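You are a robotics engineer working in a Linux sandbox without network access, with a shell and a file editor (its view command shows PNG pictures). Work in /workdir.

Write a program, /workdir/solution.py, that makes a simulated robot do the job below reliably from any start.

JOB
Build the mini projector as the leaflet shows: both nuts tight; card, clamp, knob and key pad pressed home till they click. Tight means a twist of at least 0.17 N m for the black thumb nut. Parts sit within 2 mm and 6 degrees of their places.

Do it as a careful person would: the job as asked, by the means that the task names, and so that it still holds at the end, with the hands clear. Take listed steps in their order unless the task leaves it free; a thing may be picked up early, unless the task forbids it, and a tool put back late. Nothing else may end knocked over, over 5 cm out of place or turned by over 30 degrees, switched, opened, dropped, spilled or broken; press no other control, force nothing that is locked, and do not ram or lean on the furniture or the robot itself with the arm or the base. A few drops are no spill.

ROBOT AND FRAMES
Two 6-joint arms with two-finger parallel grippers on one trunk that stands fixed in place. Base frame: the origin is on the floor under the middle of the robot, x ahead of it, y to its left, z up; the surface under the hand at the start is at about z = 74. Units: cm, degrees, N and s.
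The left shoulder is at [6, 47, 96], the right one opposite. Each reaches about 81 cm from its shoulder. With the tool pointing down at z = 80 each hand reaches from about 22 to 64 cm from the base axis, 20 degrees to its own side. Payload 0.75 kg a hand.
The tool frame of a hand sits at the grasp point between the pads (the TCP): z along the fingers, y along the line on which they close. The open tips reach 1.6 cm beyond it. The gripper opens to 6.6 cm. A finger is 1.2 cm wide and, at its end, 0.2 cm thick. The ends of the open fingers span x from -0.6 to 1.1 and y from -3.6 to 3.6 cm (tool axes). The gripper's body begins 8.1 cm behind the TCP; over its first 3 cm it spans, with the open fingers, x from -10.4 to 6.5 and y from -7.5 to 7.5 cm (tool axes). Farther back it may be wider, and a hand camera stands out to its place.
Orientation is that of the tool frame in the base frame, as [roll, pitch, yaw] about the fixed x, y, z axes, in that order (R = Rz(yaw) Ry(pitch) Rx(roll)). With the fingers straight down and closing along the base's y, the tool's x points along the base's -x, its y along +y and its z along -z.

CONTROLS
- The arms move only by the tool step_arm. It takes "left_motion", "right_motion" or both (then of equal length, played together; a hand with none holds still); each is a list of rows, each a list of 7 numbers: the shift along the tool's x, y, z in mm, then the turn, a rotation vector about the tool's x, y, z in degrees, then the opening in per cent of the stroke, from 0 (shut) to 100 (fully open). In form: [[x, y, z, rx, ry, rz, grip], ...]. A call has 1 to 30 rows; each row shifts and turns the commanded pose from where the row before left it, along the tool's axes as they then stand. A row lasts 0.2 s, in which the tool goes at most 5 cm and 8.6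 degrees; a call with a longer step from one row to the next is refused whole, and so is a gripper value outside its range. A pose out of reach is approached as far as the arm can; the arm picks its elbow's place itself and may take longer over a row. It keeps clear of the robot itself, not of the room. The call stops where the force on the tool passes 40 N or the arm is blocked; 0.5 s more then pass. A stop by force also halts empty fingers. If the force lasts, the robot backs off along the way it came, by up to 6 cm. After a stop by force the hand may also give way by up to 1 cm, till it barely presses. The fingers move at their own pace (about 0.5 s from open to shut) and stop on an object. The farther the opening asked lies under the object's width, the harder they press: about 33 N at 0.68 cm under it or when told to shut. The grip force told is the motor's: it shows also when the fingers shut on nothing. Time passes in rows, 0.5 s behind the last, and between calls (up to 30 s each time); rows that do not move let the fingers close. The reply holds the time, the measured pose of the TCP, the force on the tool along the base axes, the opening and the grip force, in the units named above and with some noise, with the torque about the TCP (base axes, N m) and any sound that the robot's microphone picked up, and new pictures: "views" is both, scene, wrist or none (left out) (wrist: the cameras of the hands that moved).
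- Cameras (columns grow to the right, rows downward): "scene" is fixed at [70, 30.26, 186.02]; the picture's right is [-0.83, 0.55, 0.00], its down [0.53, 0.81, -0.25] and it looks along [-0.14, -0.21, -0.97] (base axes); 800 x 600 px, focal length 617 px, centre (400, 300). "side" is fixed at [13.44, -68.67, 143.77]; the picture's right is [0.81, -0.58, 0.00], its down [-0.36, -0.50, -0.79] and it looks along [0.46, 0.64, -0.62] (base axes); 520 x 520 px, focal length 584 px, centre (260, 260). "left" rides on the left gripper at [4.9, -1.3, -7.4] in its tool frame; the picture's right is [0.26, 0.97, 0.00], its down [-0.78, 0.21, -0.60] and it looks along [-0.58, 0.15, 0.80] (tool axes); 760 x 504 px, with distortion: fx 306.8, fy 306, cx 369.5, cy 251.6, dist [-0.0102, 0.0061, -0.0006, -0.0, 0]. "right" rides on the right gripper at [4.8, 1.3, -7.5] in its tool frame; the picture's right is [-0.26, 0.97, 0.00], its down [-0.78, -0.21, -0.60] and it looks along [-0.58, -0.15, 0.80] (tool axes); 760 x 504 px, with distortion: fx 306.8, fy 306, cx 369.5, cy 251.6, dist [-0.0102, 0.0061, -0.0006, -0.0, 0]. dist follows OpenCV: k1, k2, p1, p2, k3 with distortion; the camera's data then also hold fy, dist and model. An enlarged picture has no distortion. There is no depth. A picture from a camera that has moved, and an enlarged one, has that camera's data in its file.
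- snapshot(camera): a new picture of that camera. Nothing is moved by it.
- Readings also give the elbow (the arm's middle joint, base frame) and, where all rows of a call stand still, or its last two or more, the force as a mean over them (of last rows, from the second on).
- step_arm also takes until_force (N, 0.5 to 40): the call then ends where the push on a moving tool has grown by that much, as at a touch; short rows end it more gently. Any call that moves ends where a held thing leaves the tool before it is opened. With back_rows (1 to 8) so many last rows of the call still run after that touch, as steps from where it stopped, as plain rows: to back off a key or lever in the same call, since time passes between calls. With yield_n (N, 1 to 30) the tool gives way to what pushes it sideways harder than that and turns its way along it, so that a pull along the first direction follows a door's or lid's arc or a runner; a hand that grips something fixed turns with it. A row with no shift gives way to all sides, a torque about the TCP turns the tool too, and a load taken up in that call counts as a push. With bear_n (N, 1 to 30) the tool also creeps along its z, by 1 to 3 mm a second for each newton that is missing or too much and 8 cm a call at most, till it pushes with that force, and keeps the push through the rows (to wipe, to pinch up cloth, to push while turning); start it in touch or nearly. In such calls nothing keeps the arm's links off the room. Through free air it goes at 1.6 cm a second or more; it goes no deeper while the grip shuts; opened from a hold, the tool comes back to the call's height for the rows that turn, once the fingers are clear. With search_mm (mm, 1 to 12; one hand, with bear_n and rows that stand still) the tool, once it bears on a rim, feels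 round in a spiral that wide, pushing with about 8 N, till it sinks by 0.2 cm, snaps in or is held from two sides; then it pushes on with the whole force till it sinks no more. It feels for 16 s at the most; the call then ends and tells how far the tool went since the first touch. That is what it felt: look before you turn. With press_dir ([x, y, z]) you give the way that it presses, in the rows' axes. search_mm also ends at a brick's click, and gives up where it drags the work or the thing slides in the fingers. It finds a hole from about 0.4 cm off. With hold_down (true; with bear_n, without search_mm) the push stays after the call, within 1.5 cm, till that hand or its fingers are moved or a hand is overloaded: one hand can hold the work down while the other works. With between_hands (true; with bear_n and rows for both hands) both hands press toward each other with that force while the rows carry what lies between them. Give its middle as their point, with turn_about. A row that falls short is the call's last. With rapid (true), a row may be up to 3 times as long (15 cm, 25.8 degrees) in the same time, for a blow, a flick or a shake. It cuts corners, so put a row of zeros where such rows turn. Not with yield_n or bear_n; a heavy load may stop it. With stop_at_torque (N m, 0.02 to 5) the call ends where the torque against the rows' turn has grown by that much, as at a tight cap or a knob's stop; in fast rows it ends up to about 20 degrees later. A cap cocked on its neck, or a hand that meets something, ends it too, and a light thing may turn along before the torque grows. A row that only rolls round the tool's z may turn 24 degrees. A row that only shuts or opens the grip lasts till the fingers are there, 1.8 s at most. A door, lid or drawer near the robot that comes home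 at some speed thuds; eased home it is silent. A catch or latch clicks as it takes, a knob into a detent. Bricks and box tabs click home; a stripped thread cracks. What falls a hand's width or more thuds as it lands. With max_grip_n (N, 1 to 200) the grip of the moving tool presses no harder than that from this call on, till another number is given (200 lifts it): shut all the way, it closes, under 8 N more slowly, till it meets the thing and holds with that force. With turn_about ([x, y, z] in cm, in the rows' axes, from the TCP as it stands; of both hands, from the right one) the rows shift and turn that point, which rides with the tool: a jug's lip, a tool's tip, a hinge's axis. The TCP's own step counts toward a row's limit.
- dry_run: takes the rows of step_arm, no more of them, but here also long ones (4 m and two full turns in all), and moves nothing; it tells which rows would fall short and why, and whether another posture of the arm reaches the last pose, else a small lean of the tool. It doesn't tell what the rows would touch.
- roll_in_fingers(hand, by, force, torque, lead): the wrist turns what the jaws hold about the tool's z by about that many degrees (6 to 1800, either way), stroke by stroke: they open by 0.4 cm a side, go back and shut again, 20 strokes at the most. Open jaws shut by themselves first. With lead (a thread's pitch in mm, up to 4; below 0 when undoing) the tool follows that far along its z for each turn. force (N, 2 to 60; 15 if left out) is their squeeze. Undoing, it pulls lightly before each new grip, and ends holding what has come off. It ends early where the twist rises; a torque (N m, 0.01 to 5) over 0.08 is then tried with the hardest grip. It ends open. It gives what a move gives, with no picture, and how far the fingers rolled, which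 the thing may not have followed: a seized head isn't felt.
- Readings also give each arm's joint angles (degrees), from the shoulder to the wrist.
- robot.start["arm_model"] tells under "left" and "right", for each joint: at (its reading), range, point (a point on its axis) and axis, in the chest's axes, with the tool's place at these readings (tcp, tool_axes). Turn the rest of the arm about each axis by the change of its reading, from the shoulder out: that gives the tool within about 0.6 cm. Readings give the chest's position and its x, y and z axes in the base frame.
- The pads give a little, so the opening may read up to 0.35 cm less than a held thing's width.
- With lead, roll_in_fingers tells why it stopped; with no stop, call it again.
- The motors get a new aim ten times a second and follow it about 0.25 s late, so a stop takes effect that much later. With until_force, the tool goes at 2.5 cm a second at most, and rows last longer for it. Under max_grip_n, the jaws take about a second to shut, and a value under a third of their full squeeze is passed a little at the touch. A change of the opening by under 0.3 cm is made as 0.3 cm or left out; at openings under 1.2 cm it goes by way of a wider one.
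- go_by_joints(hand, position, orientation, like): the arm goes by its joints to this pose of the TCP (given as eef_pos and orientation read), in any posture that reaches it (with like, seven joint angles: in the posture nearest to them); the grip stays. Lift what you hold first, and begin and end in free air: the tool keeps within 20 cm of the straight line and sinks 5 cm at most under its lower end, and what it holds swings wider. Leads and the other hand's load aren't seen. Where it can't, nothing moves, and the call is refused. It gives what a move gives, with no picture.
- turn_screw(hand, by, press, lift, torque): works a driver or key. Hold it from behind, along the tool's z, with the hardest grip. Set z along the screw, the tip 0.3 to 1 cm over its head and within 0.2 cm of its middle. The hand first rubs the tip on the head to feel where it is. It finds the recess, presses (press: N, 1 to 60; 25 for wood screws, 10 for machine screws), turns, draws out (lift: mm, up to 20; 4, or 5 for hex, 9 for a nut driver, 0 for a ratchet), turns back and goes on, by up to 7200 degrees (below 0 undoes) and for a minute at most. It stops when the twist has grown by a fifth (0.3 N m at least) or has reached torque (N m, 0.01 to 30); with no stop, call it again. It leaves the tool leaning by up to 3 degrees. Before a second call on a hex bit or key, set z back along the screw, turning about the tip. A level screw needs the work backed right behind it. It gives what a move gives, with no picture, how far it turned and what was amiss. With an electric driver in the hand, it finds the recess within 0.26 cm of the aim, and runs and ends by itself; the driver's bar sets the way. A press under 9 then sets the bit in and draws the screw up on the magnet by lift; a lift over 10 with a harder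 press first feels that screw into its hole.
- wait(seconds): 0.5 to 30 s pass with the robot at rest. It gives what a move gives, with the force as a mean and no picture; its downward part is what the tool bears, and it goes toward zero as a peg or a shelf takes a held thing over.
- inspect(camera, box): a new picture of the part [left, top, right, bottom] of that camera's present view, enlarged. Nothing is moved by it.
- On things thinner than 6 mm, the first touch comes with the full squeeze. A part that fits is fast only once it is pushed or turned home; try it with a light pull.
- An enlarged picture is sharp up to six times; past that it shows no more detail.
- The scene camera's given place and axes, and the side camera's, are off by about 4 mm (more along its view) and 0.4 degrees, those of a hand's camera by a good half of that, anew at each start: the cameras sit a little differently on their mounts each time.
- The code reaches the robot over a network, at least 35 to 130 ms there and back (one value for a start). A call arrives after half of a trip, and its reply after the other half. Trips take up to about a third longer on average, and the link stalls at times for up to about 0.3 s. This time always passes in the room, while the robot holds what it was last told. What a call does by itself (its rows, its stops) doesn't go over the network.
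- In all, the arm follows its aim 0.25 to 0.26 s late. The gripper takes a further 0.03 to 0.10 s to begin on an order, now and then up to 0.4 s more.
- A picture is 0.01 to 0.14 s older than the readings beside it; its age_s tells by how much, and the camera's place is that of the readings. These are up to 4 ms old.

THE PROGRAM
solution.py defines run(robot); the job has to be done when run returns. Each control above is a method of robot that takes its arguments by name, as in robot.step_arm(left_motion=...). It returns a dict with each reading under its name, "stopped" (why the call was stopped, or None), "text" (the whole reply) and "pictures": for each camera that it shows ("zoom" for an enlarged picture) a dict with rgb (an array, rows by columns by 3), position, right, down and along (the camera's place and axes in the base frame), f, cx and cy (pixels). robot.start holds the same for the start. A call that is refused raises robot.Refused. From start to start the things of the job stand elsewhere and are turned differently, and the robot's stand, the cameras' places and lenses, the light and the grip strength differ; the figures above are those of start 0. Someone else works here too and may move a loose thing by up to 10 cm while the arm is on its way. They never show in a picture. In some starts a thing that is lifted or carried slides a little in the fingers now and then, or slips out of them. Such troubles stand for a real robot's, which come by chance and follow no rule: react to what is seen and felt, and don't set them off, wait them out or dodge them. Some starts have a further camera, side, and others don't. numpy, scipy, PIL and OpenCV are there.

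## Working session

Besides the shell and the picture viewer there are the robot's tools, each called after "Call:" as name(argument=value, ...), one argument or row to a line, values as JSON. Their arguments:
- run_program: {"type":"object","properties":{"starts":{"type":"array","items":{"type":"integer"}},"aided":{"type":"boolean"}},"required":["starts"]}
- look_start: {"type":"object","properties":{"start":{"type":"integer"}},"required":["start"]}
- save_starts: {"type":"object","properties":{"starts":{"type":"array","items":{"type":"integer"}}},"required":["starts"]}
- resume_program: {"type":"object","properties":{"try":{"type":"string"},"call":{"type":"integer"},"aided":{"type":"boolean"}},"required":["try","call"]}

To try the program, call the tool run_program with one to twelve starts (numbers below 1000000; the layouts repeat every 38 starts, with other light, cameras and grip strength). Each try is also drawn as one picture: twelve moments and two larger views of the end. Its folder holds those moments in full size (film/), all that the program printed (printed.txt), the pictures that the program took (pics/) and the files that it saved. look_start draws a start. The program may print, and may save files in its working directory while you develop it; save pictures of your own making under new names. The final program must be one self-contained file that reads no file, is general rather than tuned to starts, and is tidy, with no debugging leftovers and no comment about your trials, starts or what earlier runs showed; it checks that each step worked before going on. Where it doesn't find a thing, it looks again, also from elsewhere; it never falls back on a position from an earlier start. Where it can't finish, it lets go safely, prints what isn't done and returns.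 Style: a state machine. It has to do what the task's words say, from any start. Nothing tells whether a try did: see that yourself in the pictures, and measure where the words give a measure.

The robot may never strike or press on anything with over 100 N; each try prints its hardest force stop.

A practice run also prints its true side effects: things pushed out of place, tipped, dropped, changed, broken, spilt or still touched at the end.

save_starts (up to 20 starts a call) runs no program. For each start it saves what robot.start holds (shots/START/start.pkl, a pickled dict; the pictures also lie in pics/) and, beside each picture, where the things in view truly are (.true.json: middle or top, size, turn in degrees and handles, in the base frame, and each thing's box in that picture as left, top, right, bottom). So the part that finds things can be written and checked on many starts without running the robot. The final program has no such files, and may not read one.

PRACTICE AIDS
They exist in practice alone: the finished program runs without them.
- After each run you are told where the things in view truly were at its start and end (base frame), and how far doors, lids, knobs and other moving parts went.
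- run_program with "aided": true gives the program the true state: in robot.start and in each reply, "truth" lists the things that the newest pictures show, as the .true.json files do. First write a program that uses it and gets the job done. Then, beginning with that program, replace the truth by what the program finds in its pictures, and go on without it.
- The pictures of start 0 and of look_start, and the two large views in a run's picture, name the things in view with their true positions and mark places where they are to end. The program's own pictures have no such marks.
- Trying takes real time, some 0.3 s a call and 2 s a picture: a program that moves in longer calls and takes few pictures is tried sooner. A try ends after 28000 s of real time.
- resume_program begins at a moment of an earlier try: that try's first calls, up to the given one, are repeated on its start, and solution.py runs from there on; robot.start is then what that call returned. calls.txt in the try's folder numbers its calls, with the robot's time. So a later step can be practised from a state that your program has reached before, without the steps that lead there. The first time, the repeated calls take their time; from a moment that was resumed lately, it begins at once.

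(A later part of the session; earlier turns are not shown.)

```bash
cd /workdir; ls -R runs | head -60; head -c 1500 runs/003_start1/printed.txt; cat runs/003_start1/calls.txt; python3 -c "
import cv2,numpy as np,glob
fs=sorted(glob.glob('runs/003_start1/pics/*zoom*.png'));print(fs)
ims=[cv2.imread(f) for f in fs]
cv2.imwrite('/tmp/a.png',np.vstack([np.hstack(ims[:2]),np.hstack(ims[2:4])]))
cv2.imwrite('/tmp/b.png',np.vstack([np.hstack(ims[4:6]),np.hstack(ims[6:8])]))
"
```

```text
runs:
003_start1

runs/003_start1:
calls.txt
film
film.png
pics
printed.txt
solution.py

runs/003_start1/film:
00_0s.png
01_0s.png
02_0s.png
03_0s.png
04_0s.png
05_0s.png
06_2s.png
07_2s.png
08_2s.png
09_2s.png
10_2s.png
11_2s.png

runs/003_start1/pics:
000_left.json
000_left.png
000_right.json
000_right.png
000_scene.json
000_scene.png
000_side.json
000_side.png
001_zoom.json
001_zoom.png
002_zoom.json
002_zoom.png
003_zoom.json
003_zoom.png
004_zoom.json
004_zoom.png
005_zoom.json
005_zoom.png
006_zoom.json
006_zoom.png
007_zoom.json
007_zoom.png
008_zoom.json
008_zoom.png
009_zoom.json
009_zoom.png
010_zoom.json
010_zoom.png
011_zoom.json
011_zoom.png
012_zoom.json
012_zoom.png
/workdir/runs/003_start1 ['Refused', 'start']
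[{'name': 'projector chassis', 'centre': [31.9, 19.1, 77.5], 'size': [19.0, 12.4, 7.1], 'yaw': -86.0, 'tilt': 0, 'foot_top_z': [74.0, 81.1]}, {'name': 'finned lamp block', 'centre': [59.6, 47.8, 76.2], 'size': [2.0, 5.0, 4.4], 'yaw': 2.0, 'tilt': 0, 'foot_top_z': [74.0, 78.4]}, {'name': 'reflector funnel', 'centre': [32.0, 58.1, 76.2], 'size': [2.6, 5.0, 4.4], 'yaw': 31.0, 'tilt': 0, 'foot_top_z': [74.0, 78.4]}, {'name': 'grooved lens plate', 'centre': [40.5, 52.4, 76.8], 'size': [0.7, 5.0, 4.4], 'yaw': -85.0, 'tilt': 0, 'foot_top_z': [74.6, 79.0]}, {'name': 'orange heat filter', 'centre': [41.2, 44.4, 76.8], 'size': [0.7, 5.0, 4.4], 'yaw': -85.0, 'tilt': 0, 'foot_top_z': [74.6, 79.0]}, {'name': 'blue picture panel', 'centre': [40.2, 56.4, 76.8], 'size': [0.7, 5.0, 4.4], 'yaw': -85.0, 'tilt': 0, 'foot_top_z': [74.6, 79.0]}, {'name': 'grooved lens plate', 'centre': [41.5, 40.4, 76.8], 'size': [0.7, 5.0, 4.4], 'yaw': -85.0, 'tilt': 0, 'foot_top_z': [74.6, 79.0]}, {'name': 'green framed mirror', 'centre': [40.9, 48.4, 76.8], 'size': [0.7, 5.6, 4.4], 'yaw': -85.0, 'tilt': 0, 'foot_top_z': [74.6, 79.0]}, {'name': 'cooling fan', 'centre': [47.4, 19.0, 76.0], 'size': [1.2, 4.0, 4.0], 'yaw': -84.0, 'tilt': 0, 'foot_top_z': [74.0, 78.0]}, {'name': 'green main board', 'centre': [52.0, 6.2, 75.0], 'size': [4.8, 3.8, 2.0], 'yaw': -17.0, 'tilt': 0, 'foot_top_z': [74.0, 76.0]}, {'name': 'speaker', 'centre': [47.7, 29.9, 75.1], 'size': [2.2, 3.01 0.1 s inspect
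2 0.2 s inspect
3 0.4 s inspect
4 0.5 s inspect
5 0.6 s inspect
6 1.0 s inspect
7 1.1 s inspect
8 1.3 s inspect
9 1.4 s inspect
10 1.5 s inspect
11 1.7 s inspect
12 1.8 s inspect
['runs/003_start1/pics/001_zoom.png', 'runs/003_start1/pics/002_zoom.png', 'runs/003_start1/pics/003_zoom.png', 'runs/003_start1/pics/004_zoom.png', 'runs/003_start1/pics/005_zoom.png', 'runs/003_start1/pics/006_zoom.png', 'runs/003_start1/pics/007_zoom.png', 'runs/003_start1/pics/008_zoom.png', 'runs/003_start1/pics/009_zoom.png', 'runs/003_start1/pics/010_zoom.png', 'runs/003_start1/pics/011_zoom.png', 'runs/003_start1/pics/012_zoom.png']
```

View /tmp/a.png

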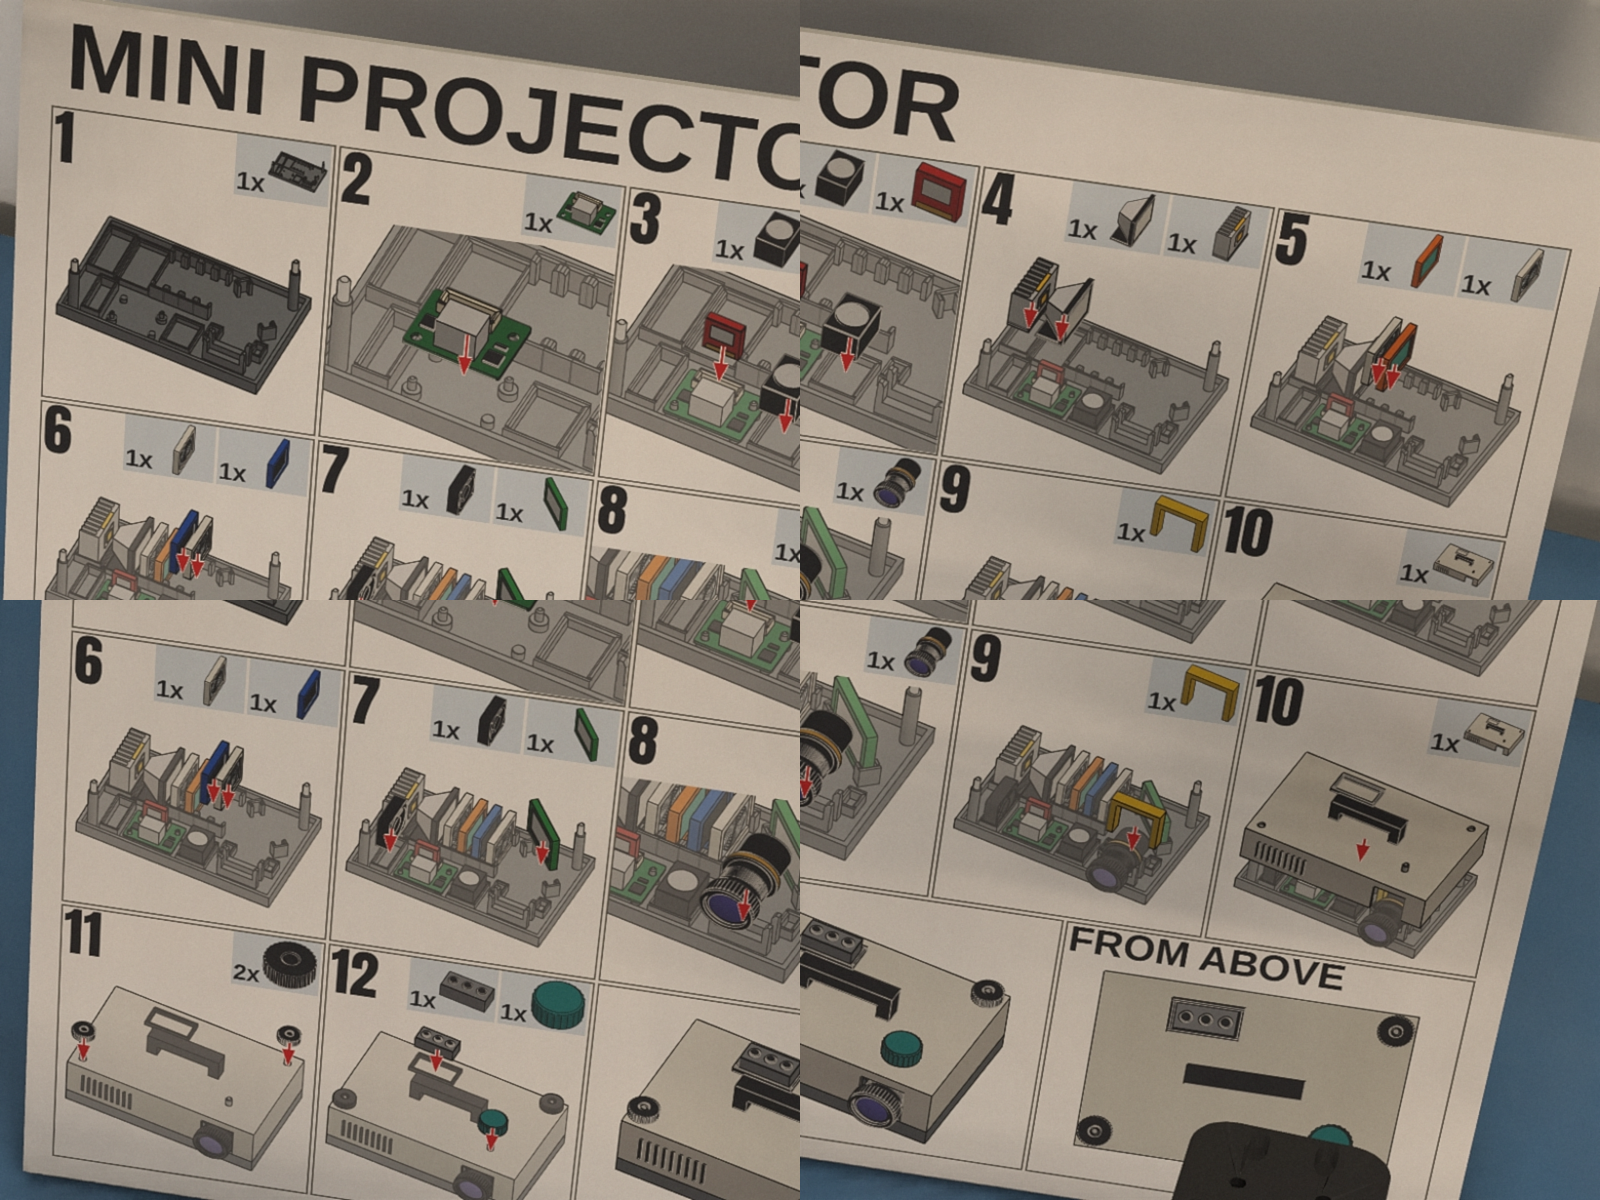

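View /tmp/b.png

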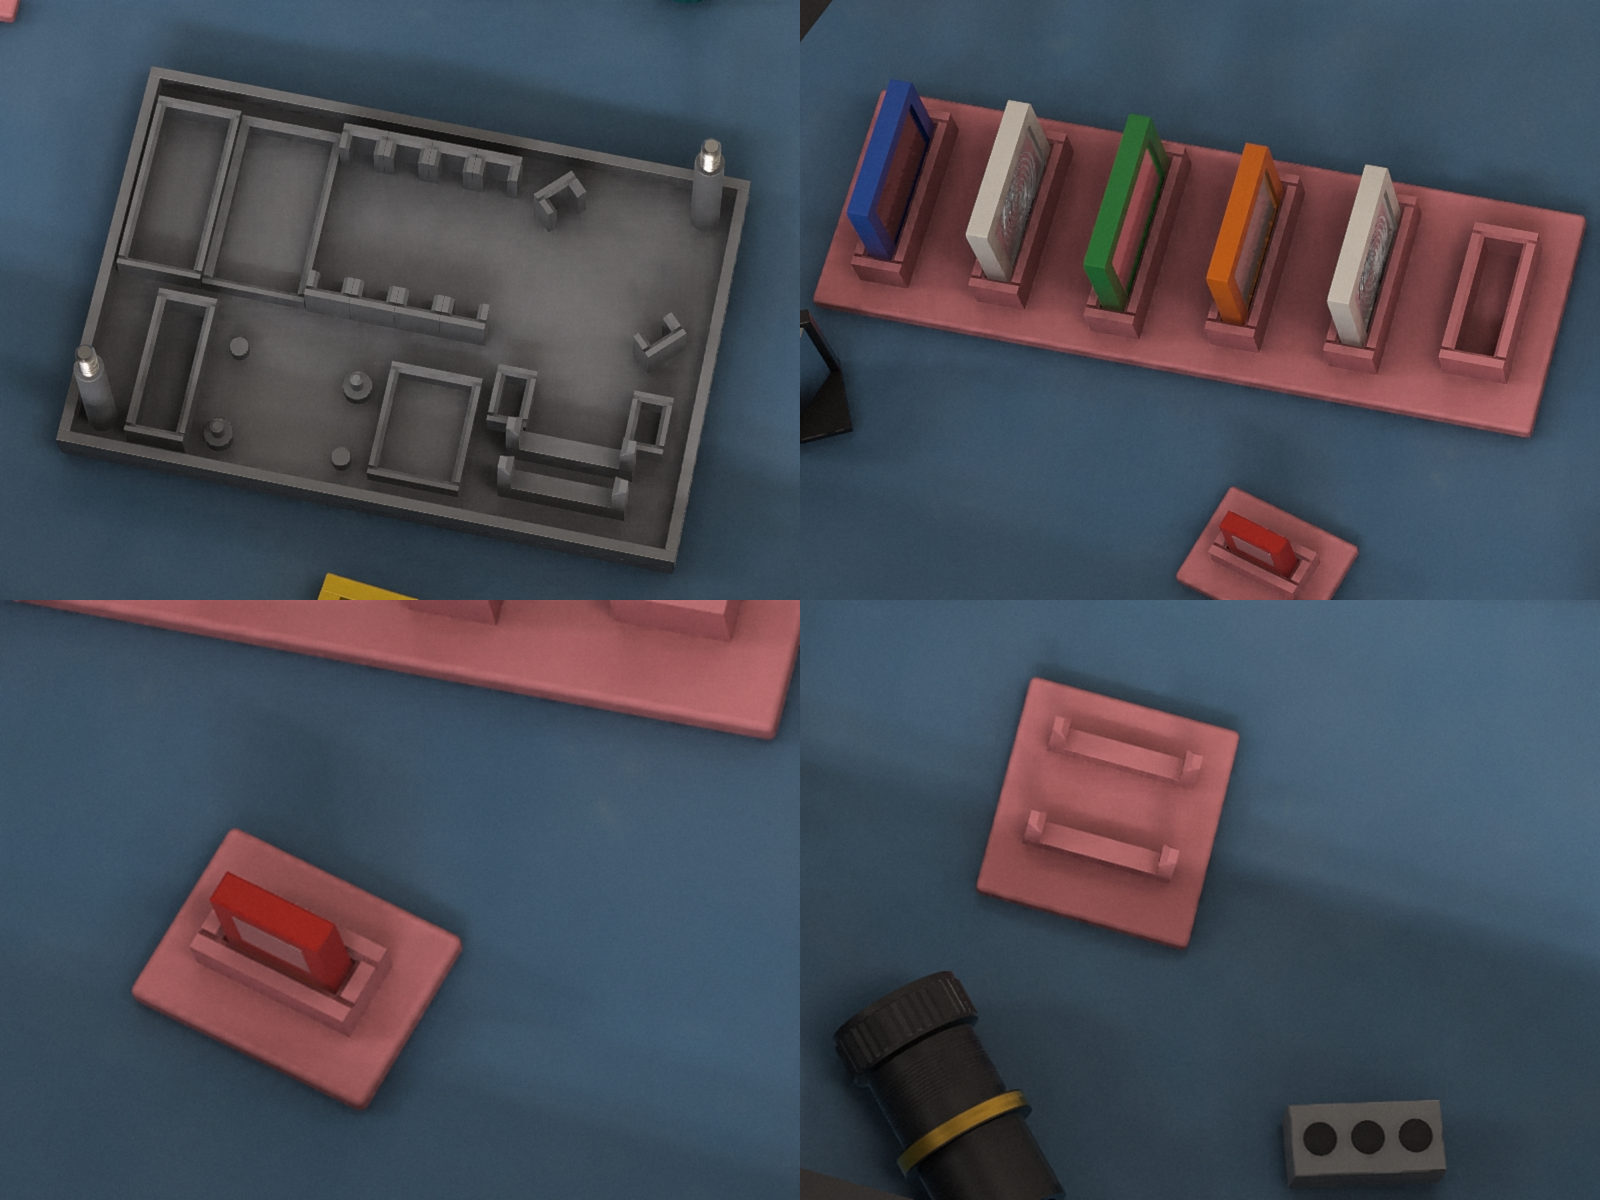

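```bash
cd /workdir && mkdir -p dev && cat > dev/truth.py <<'EOF'
import pickle,json,glob
def things(s):
    th={}
    for f in glob.glob(f'/workdir/shots/{s%38}/pics/*.true.json'):
        for t in json.load(open(f))['things']:
            th[(t['name'],tuple(t['centre']))]=t
    return list(th.values())
EOF
cd dev; python3 -c "
from truth import *
import numpy as np, collections
A=collections.defaultdict(list)
for s in range(38):
    for t in things(s): A[t['name']].append(t['centre']+t['size']+[t['tilt'],np.hypot(t['centre'][0]-6,t['centre'][1]-47),np.hypot(t['centre'][0]-6,t['centre'][1]+47)])
np.set_printoptions(precision=1,suppress=True,linewidth=200)
for k,v in A.items():
    v=np.array(v); print(k,len(v),'\n   ',v.min(0),'\n   ',v.max(0), 'worst nearest', v[:,-2:].min(1).max().round(1))
v=np.array(A['projector chassis']);print(v[:,-2:].T)
for s in range(0,40,3):
    d=pickle.load(open(f'/workdir/shots/{s}/start.pkl','rb'))
    print(s,d['pictures']['side']['position'],d['pictures']['side']['f'],d['left_eef_pos'],d['right_eef_pos'],d['left_orientation'])
"
python3 -c "
import cv2,numpy as np
ims=[cv2.resize(cv2.imread(f'/workdir/shots/{s}/pics/000_scene.png'),(400,300),interpolation=cv2.INTER_AREA) for s in range(5,25)]
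cv2.imwrite('/tmp/a.png',np.vstack([np.hstack(ims[i:i+5]) for i in range(0,20,5)]))
"
```

```text
projector chassis 38 
    [ 26.1 -10.3  77.5  19.   12.4   7.1   0.   38.1  50.9] 
    [58.3 19.1 77.5 19.  12.4  7.1  0.  68.5 76.3] worst nearest 67.3
finned lamp block 38 
    [26.4  0.  76.2  2.   5.   4.4  0.  21.  51.5] 
    [ 69.4  53.8  76.2   2.    5.    4.4   0.   68.9 112.5] worst nearest 68.9
reflector funnel 38 
    [20.6 -3.9 76.2  2.6  5.   4.4  0.  14.6 49.6] 
    [ 63.8  62.6  76.2   2.6   5.    4.4   0.   66.8 117.4] worst nearest 66.8
grooved lens plate 76 
    [36.2 14.3 76.8  0.7  5.   4.4  0.  30.9 76. ] 
    [ 64.3  52.8  76.8   0.7   5.    4.4   0.   63.5 110.6] worst nearest 63.5
orange heat filter 38 
    [36.2 18.3 76.8  0.7  5.   4.4  0.  33.5 79.4] 
    [ 64.1  44.8  76.8   0.7   5.    4.4   0.   61.7 103.3] worst nearest 61.7
blue picture panel 38 
    [36.2 30.2 76.8  0.7  5.   4.4  0.  30.3 90. ] 
    [ 63.9  56.8  76.8   0.7   5.    4.4   0.   58.5 114.3] worst nearest 58.5
green framed mirror 38 
    [36.2 22.3 76.8  0.7  5.6  4.4  0.  32.  82.9] 
    [ 64.   48.8  76.8   0.7   5.6   4.4   0.   60.4 106.9] worst nearest 60.4
cooling fan 38 
    [23.9 -6.9 76.   1.2  4.   4.   0.  21.4 56.2] 
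    [ 68.6  57.1  76.    1.2   4.    4.    0.   73.5 111.7] worst nearest 69.5
green main board 38 
    [ 21.  -11.4  75.    4.8   3.8   2.    0.   18.3  54. ] 
    [ 69.6  52.   75.    4.8   3.8   2.    0.   81.  112.6] worst nearest 72.6
speaker 38 
    [24.3 -3.7 75.1  2.2  3.   2.2  0.  20.5 52.3] 
    [ 71.   61.4  75.1   2.2   3.    2.2   0.   76.7 116.5] worst nearest 72.1
projector lens 38 
    [ 21.  -44.8  75.8   3.5   6.2   3.5   0.   36.2  27.2] 
    [68.4 18.1 76.5  3.5  6.2  3.5  2.  96.2 82. ] worst nearest 73.9
white projector cover 38 
    [ 40.6 -38.3  77.4  19.   12.4   6.9   0.   73.1  38.6] 
    [ 69.5 -12.   77.4  19.   12.4   6.9   0.  103.6  67.7] worst nearest 67.7
red driver card 38 
    [22.5  7.1 75.8  2.2  0.6  2.6  0.  23.  58.2] 
    [46.2 40.7 75.8  2.2  0.6  2.6  0.  52.6 91.3] worst nearest 52.6
yellow lens clamp 38 
    [ 19.7 -39.7  74.6   4.8   1.2   4.8   0.   31.   30.1] 
    [62.4 27.  76.4  4.8  1.2  4.8 90.  91.5 77.7] worst nearest 72.3
black thumb nut 38 
    [ 20.1 -44.7  74.6   2.2   2.2   1.2   0.   40.8  25.3] 
    [63.5 13.1 74.6  2.2  2.2  1.2  0.  99.1 83.2] worst nearest 69.6
[[52.2 38.1 56.5 48.1 60.5 52.6 65.2 58.9 60.4 51.5 46.4 55.5 65.4 67.2 58.7 58.8 67.2 68.5 61.9 48.7 50.3 40.8 56.9 46.  67.3 50.1 58.8 41.3 58.9 67.  60.3 44.4 51.5 47.8 59.5 61.1 64.9 42.6]
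 [68.3 71.  65.7 69.  66.7 69.9 65.5 76.3 64.4 75.4 67.3 74.2 65.1 63.9 60.3 63.4 50.9 58.6 68.7 66.5 64.2 65.1 55.4 57.5 73.5 66.5 61.9 61.3 56.9 61.2 59.8 68.2 73.4 76.3 67.6 63.9 63.2 62.3]]
0 [ 13.4 -68.7 143.8] 584.1 [46.49, 32.62, 100.47] [28.5, -4.21, 105.09] [179.7, -1.1, 179.8]
3 [-22.2  70.3 183. ] 656.6 [45.57, 29.73, 97.97] [33.74, -10.22, 101.18] [179.6, -1.1, 179.8]
6 [ 31.8 -77.  140.1] 538.0 [27.58, 8.91, 107.35] [30.8, -17.42, 107.4] [178.9, -0.6, 179.8]
9 [ 22.4  77.3 148.8] 636.5 [40.49, 25.38, 103.82] [34.12, -8.84, 103.1] [179.4, -0.9, 179.9]
12 [ 15.   78.8 141.1] 621.3 [32.28, 14.55, 102.2] [36.78, -19.75, 103.65] [179.1, -0.8, 179.8]
15 [ 23.1 -78.5 145.5] 556.7 [27.21, 9.97, 107.33] [33.44, -11.4, 104.39] [178.9, -0.6, 179.7]
18 [ 31.3  74.4 159.9] 578.7 [32.09, 14.93, 101.84] [26.28, -12.05, 106.94] [179.1, -0.7, 179.9]
21 [ -0.1 -78.4 187.8] 714.3 [44.49, 33.47, 100.88] [35.06, 0.22, 95.59] [179.6, -1.1, 179.8]
24 [ 15.1  77.2 153. ] 562.4 [26.28, 12.28, 108.22] [36.92, -19.48, 102.08] [179.0, -0.6, 179.9]
27 [-52.9 131.  175.7] 714.3 [37.6, 27.4, 107.05] [35.13, -1.33, 95.63] [179.4, -1.0, 179.7]
30 [-24.6 100.9 175.3] 714.3 [34.68, 69.29, 104.96] [31.83, -15.25, 104.31] [-179.1, -1.3, -179.9]
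33 [ 12.  115.2 173. ] 714.3 [44.07, 40.94, 106.63] [34.96, -3.22, 95.58] [179.7, -1.2, 179.9]
36 [ 26.4  75.8 152.2] 543.1 [32.97, 12.81, 104.99] [37.64, -17.99, 100.98] [179.0, -0.7, 179.7]
39 [ -2.6  59.6 168.3] 563.6 [40.39, 38.77, 103.45] [35.14, -0.82, 99.31] [179.7, -1.2, 179.9]
```

View /tmp/a.png

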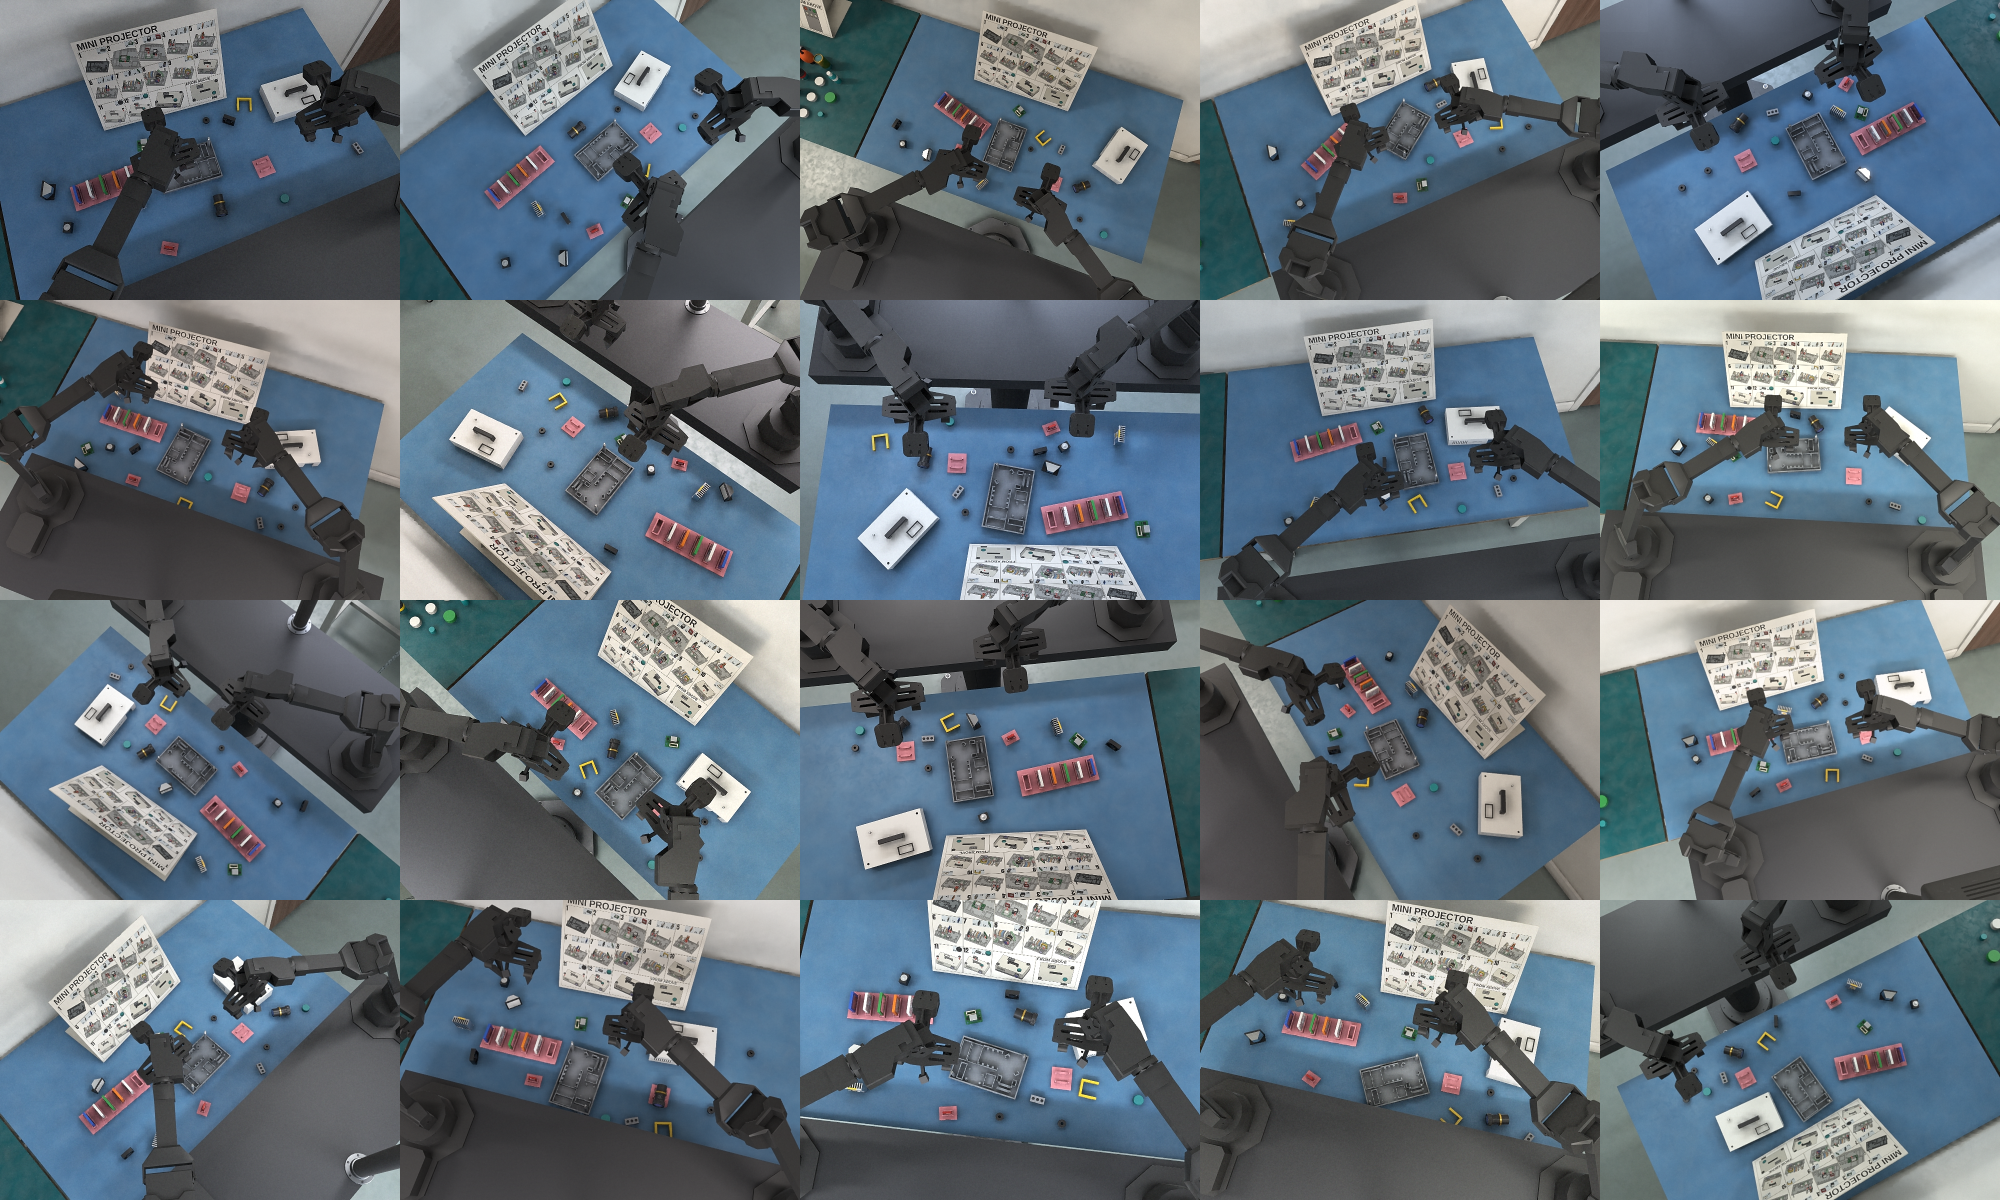

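```bash
cd /workdir && df -h . /tmp; cat > solution.py <<'EOF'
import numpy as np, time
from scipy.spatial.transform import Rotation as Rot
def run(robot):
    def show(tag,r,h='left'):
        print(tag,r.get('clock'),r.get(h+'_eef_pos'),r.get(h+'_orientation'),'F',r.get(h+'_contact_force'),r.get(h+'_joint angles'),r.get(h+'_opening'),r['stopped'])
    def st(tag,rows,**k):
        t=time.time()
        r=robot.step_arm(left_motion=rows,**k); show(tag+' %.1fs'%(time.time()-t),r); return r
    show('start',robot.start)
    r=st('zero',[[0,0,0,0,0,0,100]]); print(r['text'])
    st('zero',[[0,0,0,0,0,0,100]])
    st('y-100',[[0,-25,0,0,0,0,100]]*4)
    st('zero',[[0,0,0,0,0,0,100]])
    st('zero',[[0,0,0,0,0,0,100]]*5)
    st('z+150',[[0,0,25,0,0,0,100]]*6)
    st('zero',[[0,0,0,0,0,0,100]])
    for ax in range(3):
        for sg in (1,-1):
            for i in range(8):
                row=[0,0,0,0,0,0,100]; row[ax]=sg*1.5
                st('ax%d %+d'%(ax,sg),[row])
    for g in (80,60,40,20,10,5,0):
        st('grip %d'%g,[[0,0,0,0,0,0,g]],views='wrist')
    r=robot.dry_run(left_motion=[[-400,0,0,0,0,0,100]]); print(r['text'])
    r=robot.dry_run(left_motion=[[230,0,0,0,0,0,100],[0,0,140,0,0,0,100]]); print(r['text'])
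    t=time.time()
    r=robot.go_by_joints(hand='left',position=[22,72,105],orientation=[180,0,-130]); show('gbj %.1f'%(time.time()-t),r); print(r['text'])
    r=robot.go_by_joints(hand='right',position=[22,-72,105],orientation=[180,0,130]); show('gbj',r,'right')
    r=st('zero',[[0,0,0,0,0,0,100]],views='both'); print(r['text'], list(r['pictures']))
    t=time.time(); r=robot.wait(seconds=10); print(time.time()-t, r['text'])
    t=time.time(); r=robot.snapshot(camera='side'); print(time.time()-t, r['text'])
    t=time.time(); r=robot.snapshot(camera='left'); print(time.time()-t, r['text'])
EOF
```

```text
Filesystem      Size  Used Avail Use% Mounted on
/dev/vda        252G  1.7G   80G   3% /
/dev/vda        252G  1.7G   80G   3% /
```

Call:
run_program(
  starts=[1],
  aided=true,
)

```text
start 1: the program ran to its end; ended at 73 s after 70 calls; force stops 0; side effects: none; picture: runs/004_start1/film.png
truly, at the start (base frame, cm): projector chassis middle [31.9, 19.1, 77.5], turned -86.0 degrees; finned lamp block middle [59.6, 47.8, 76.2], turned 2.0 degrees; reflector funnel middle [32.0, 58.1, 76.2], turned 31.0 degrees; grooved lens plate middle [40.5, 52.4, 76.8], turned -85.0 degrees; orange heat filter middle [41.2, 44.4, 76.8], turned -85.0 degrees; blue picture panel middle [40.2, 56.4, 76.8], turned -85.0 degrees; grooved lens plate middle [41.5, 40.4, 76.8], turned -85.0 degrees; green framed mirror middle [40.9, 48.4, 76.8], turned -85.0 degrees; cooling fan middle [47.4, 19.0, 76.0], turned -84.0 degrees; green main board middle [52.0, 6.2, 75.0], turned -17.0 degrees; speaker middle [47.7, 29.9, 75.1], turned -27.0 degrees; projector lens middle [21.8, 0.9, 75.8], turned 134.0 degrees; white projector cover middle [49.2,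 -12.0, 77.4], turned 93.0 degrees; red driver card middle [31.5, 40.7, 75.8], turned -101.0 degrees; yellow lens clamp middle [21.0, 16.7, 74.6], turned 89.0 degrees; black thumb nut middle [20.1, 8.7, 74.6], turned -101.0 degrees
truly, at the end (base frame, cm): projector chassis middle [31.9, 19.1, 77.5], turned -86.0 degrees; finned lamp block middle [59.6, 47.8, 76.2], turned 2.0 degrees; reflector funnel middle [32.0, 58.1, 76.2], turned 31.0 degrees; grooved lens plate middle [40.5, 52.4, 76.8], turned -85.0 degrees; orange heat filter middle [41.2, 44.4, 76.8], turned -85.0 degrees; blue picture panel middle [40.2, 56.4, 76.8], turned -85.0 degrees; grooved lens plate middle [41.5, 40.4, 76.8], turned -85.0 degrees; green framed mirror middle [40.9, 48.4, 76.8], turned -85.0 degrees; cooling fan middle [47.4, 19.0, 76.0], turned -84.0 degrees; green main board middle [52.0, 6.2, 75.0], turned -17.0 degrees; speaker middle [47.7, 29.9, 75.1], turned -27.0 degrees; projector lens middle [21.8, 0.9, 75.8], turned 134.0 degrees; white projector cover middle [49.2, -12.0, 77.4], turned 93.0 degrees; red driver card middle [31.5, 40.7, 75.8], turned -101.0 degrees; yellow lens clamp middle [21.0, 16.7, 74.6], turned 89.0 degrees; black thumb nut middle [20.1, 8.7, 74.6], turned -101.0 degrees
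ing: 0.0
left_gripper_force: 22.4
left_joint angles: [-57.2, -10.8, 0.0, 104.9, 0.0, 86.8, -7.2]
left_elbow: [6.11, 47.2, 126.59]
right_eef_pos: [35.1, 0.55, 95.49]
right_orientation: [-178.9, -0.8, -179.7]
right_contact_force: [-0.5, 0.1, 0.1]
right_wrist_torque: [-0.02, 0.01, 0.03]
right_opening: 6.6
right_gripper_force: 0.0
right_joint angles: [58.5, 49.1, 0.0, 32.6, 0.2, 99.7, 58.1]
right_elbow: [19.9, -24.39, 111.12]
chest position: [-0.0, 0.01, 96.01]
chest axes: [[1.0, 0.0001, 0.0], [-0.0001, 1.0, 0.0], [0.0, 0.0, 1.0]]
gbj 61.1 [22.18, -72.03, 104.41] [179.8, -1.0, 130.6] F [1.2, -2.0, 0.5] [-57.2, -10.8, 0.0, 105.0, 0.1, 86.8, -7.8] 6.6 None
zero 2.0s 62.3 [22.12, 72.02, 104.43] [-179.8, -0.9, -130.1] F [1.0, 1.2, 0.6] [-57.2, -10.9, 0.0, 105.1, 0.0, 86.8, -7.4] 6.6 None
clock: 62.3
left_eef_pos: [22.12, 72.02, 104.43]
left_orientation: [-179.8, -0.9, -130.1]
left_contact_force: [1.0, 1.2, 0.6]
left_mean force: [1.07, 1.08, 0.67]
left_wrist_torque: [-0.02, 0.0, -0.05]
left_opening: 6.6
left_gripper_force: 0.1
left_joint angles: [-57.2, -10.9, 0.0, 105.1, 0.0, 86.8, -7.4]
left_elbow: [6.11, 47.12, 126.59]
right_eef_pos: [22.17, -72.01, 104.39]
right_orientation: [179.8, -1.0, 130.6]
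right_contact_force: [1.0, -2.1, 1.4]
right_mean force: [1.07, -1.65, 0.96]
right_wrist_torque: [-0.01, -0.05, -0.02]
right_opening: 6.6
right_gripper_force: 0.1
right_joint angles: [-57.2, -10.8, 0.0, 105.1, 0.1, 86.8, -7.8]
right_elbow: [6.1, -47.18, 126.61]
left joints allow a turn about the tool's z of: [160.0, -180.0]
chest position: [-0.0, 0.01, 96.01]
chest axes: [[1.0, 0.0, 0.0], [0.0, 1.0, 0.0], [0.0, 0.0, 1.0]] ['scene', 'left']
4.1446006298065186 clock: 73.0
left_eef_pos: [22.06, 71.94, 104.38]
left_orientation: [-179.9, -1.0, -130.1]
left_contact_force: [0.2, 0.9, 0.1]
left_mean force: [0.7, 1.17, 0.59]
left_wrist_torque: [0.04, -0.03, 0.01]
left_opening: 6.6
left_gripper_force: 0.1
left_joint angles: [-57.2, -11.0, 0.0, 105.3, 0.0, 86.8, -7.4]
left_elbow: [6.11, 47.12, 126.59]
right_eef_pos: [22.08, -71.95, 104.34]
right_orientation: [179.8, -1.0, 130.5]
right_contact_force: [0.9, -0.5, -0.2]
right_mean force: [0.8, -1.13, 0.39]
right_wrist_torque: [0.01, -0.03, 0.03]
right_opening: 6.6
right_gripper_force: 0.2
right_joint angles: [-57.3, -10.9, 0.0, 105.3, 0.1, 86.8, -7.8]
right_elbow: [6.09, -47.11, 126.59]
chest position: [-0.0, 0.01, 96.01]
chest axes: [[1.0, 0.0, 0.0], [0.0, 1.0, 0.0], [0.0, 0.0, 1.0]]
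0.7467987537384033 taken
0.7540359497070312 taken
```

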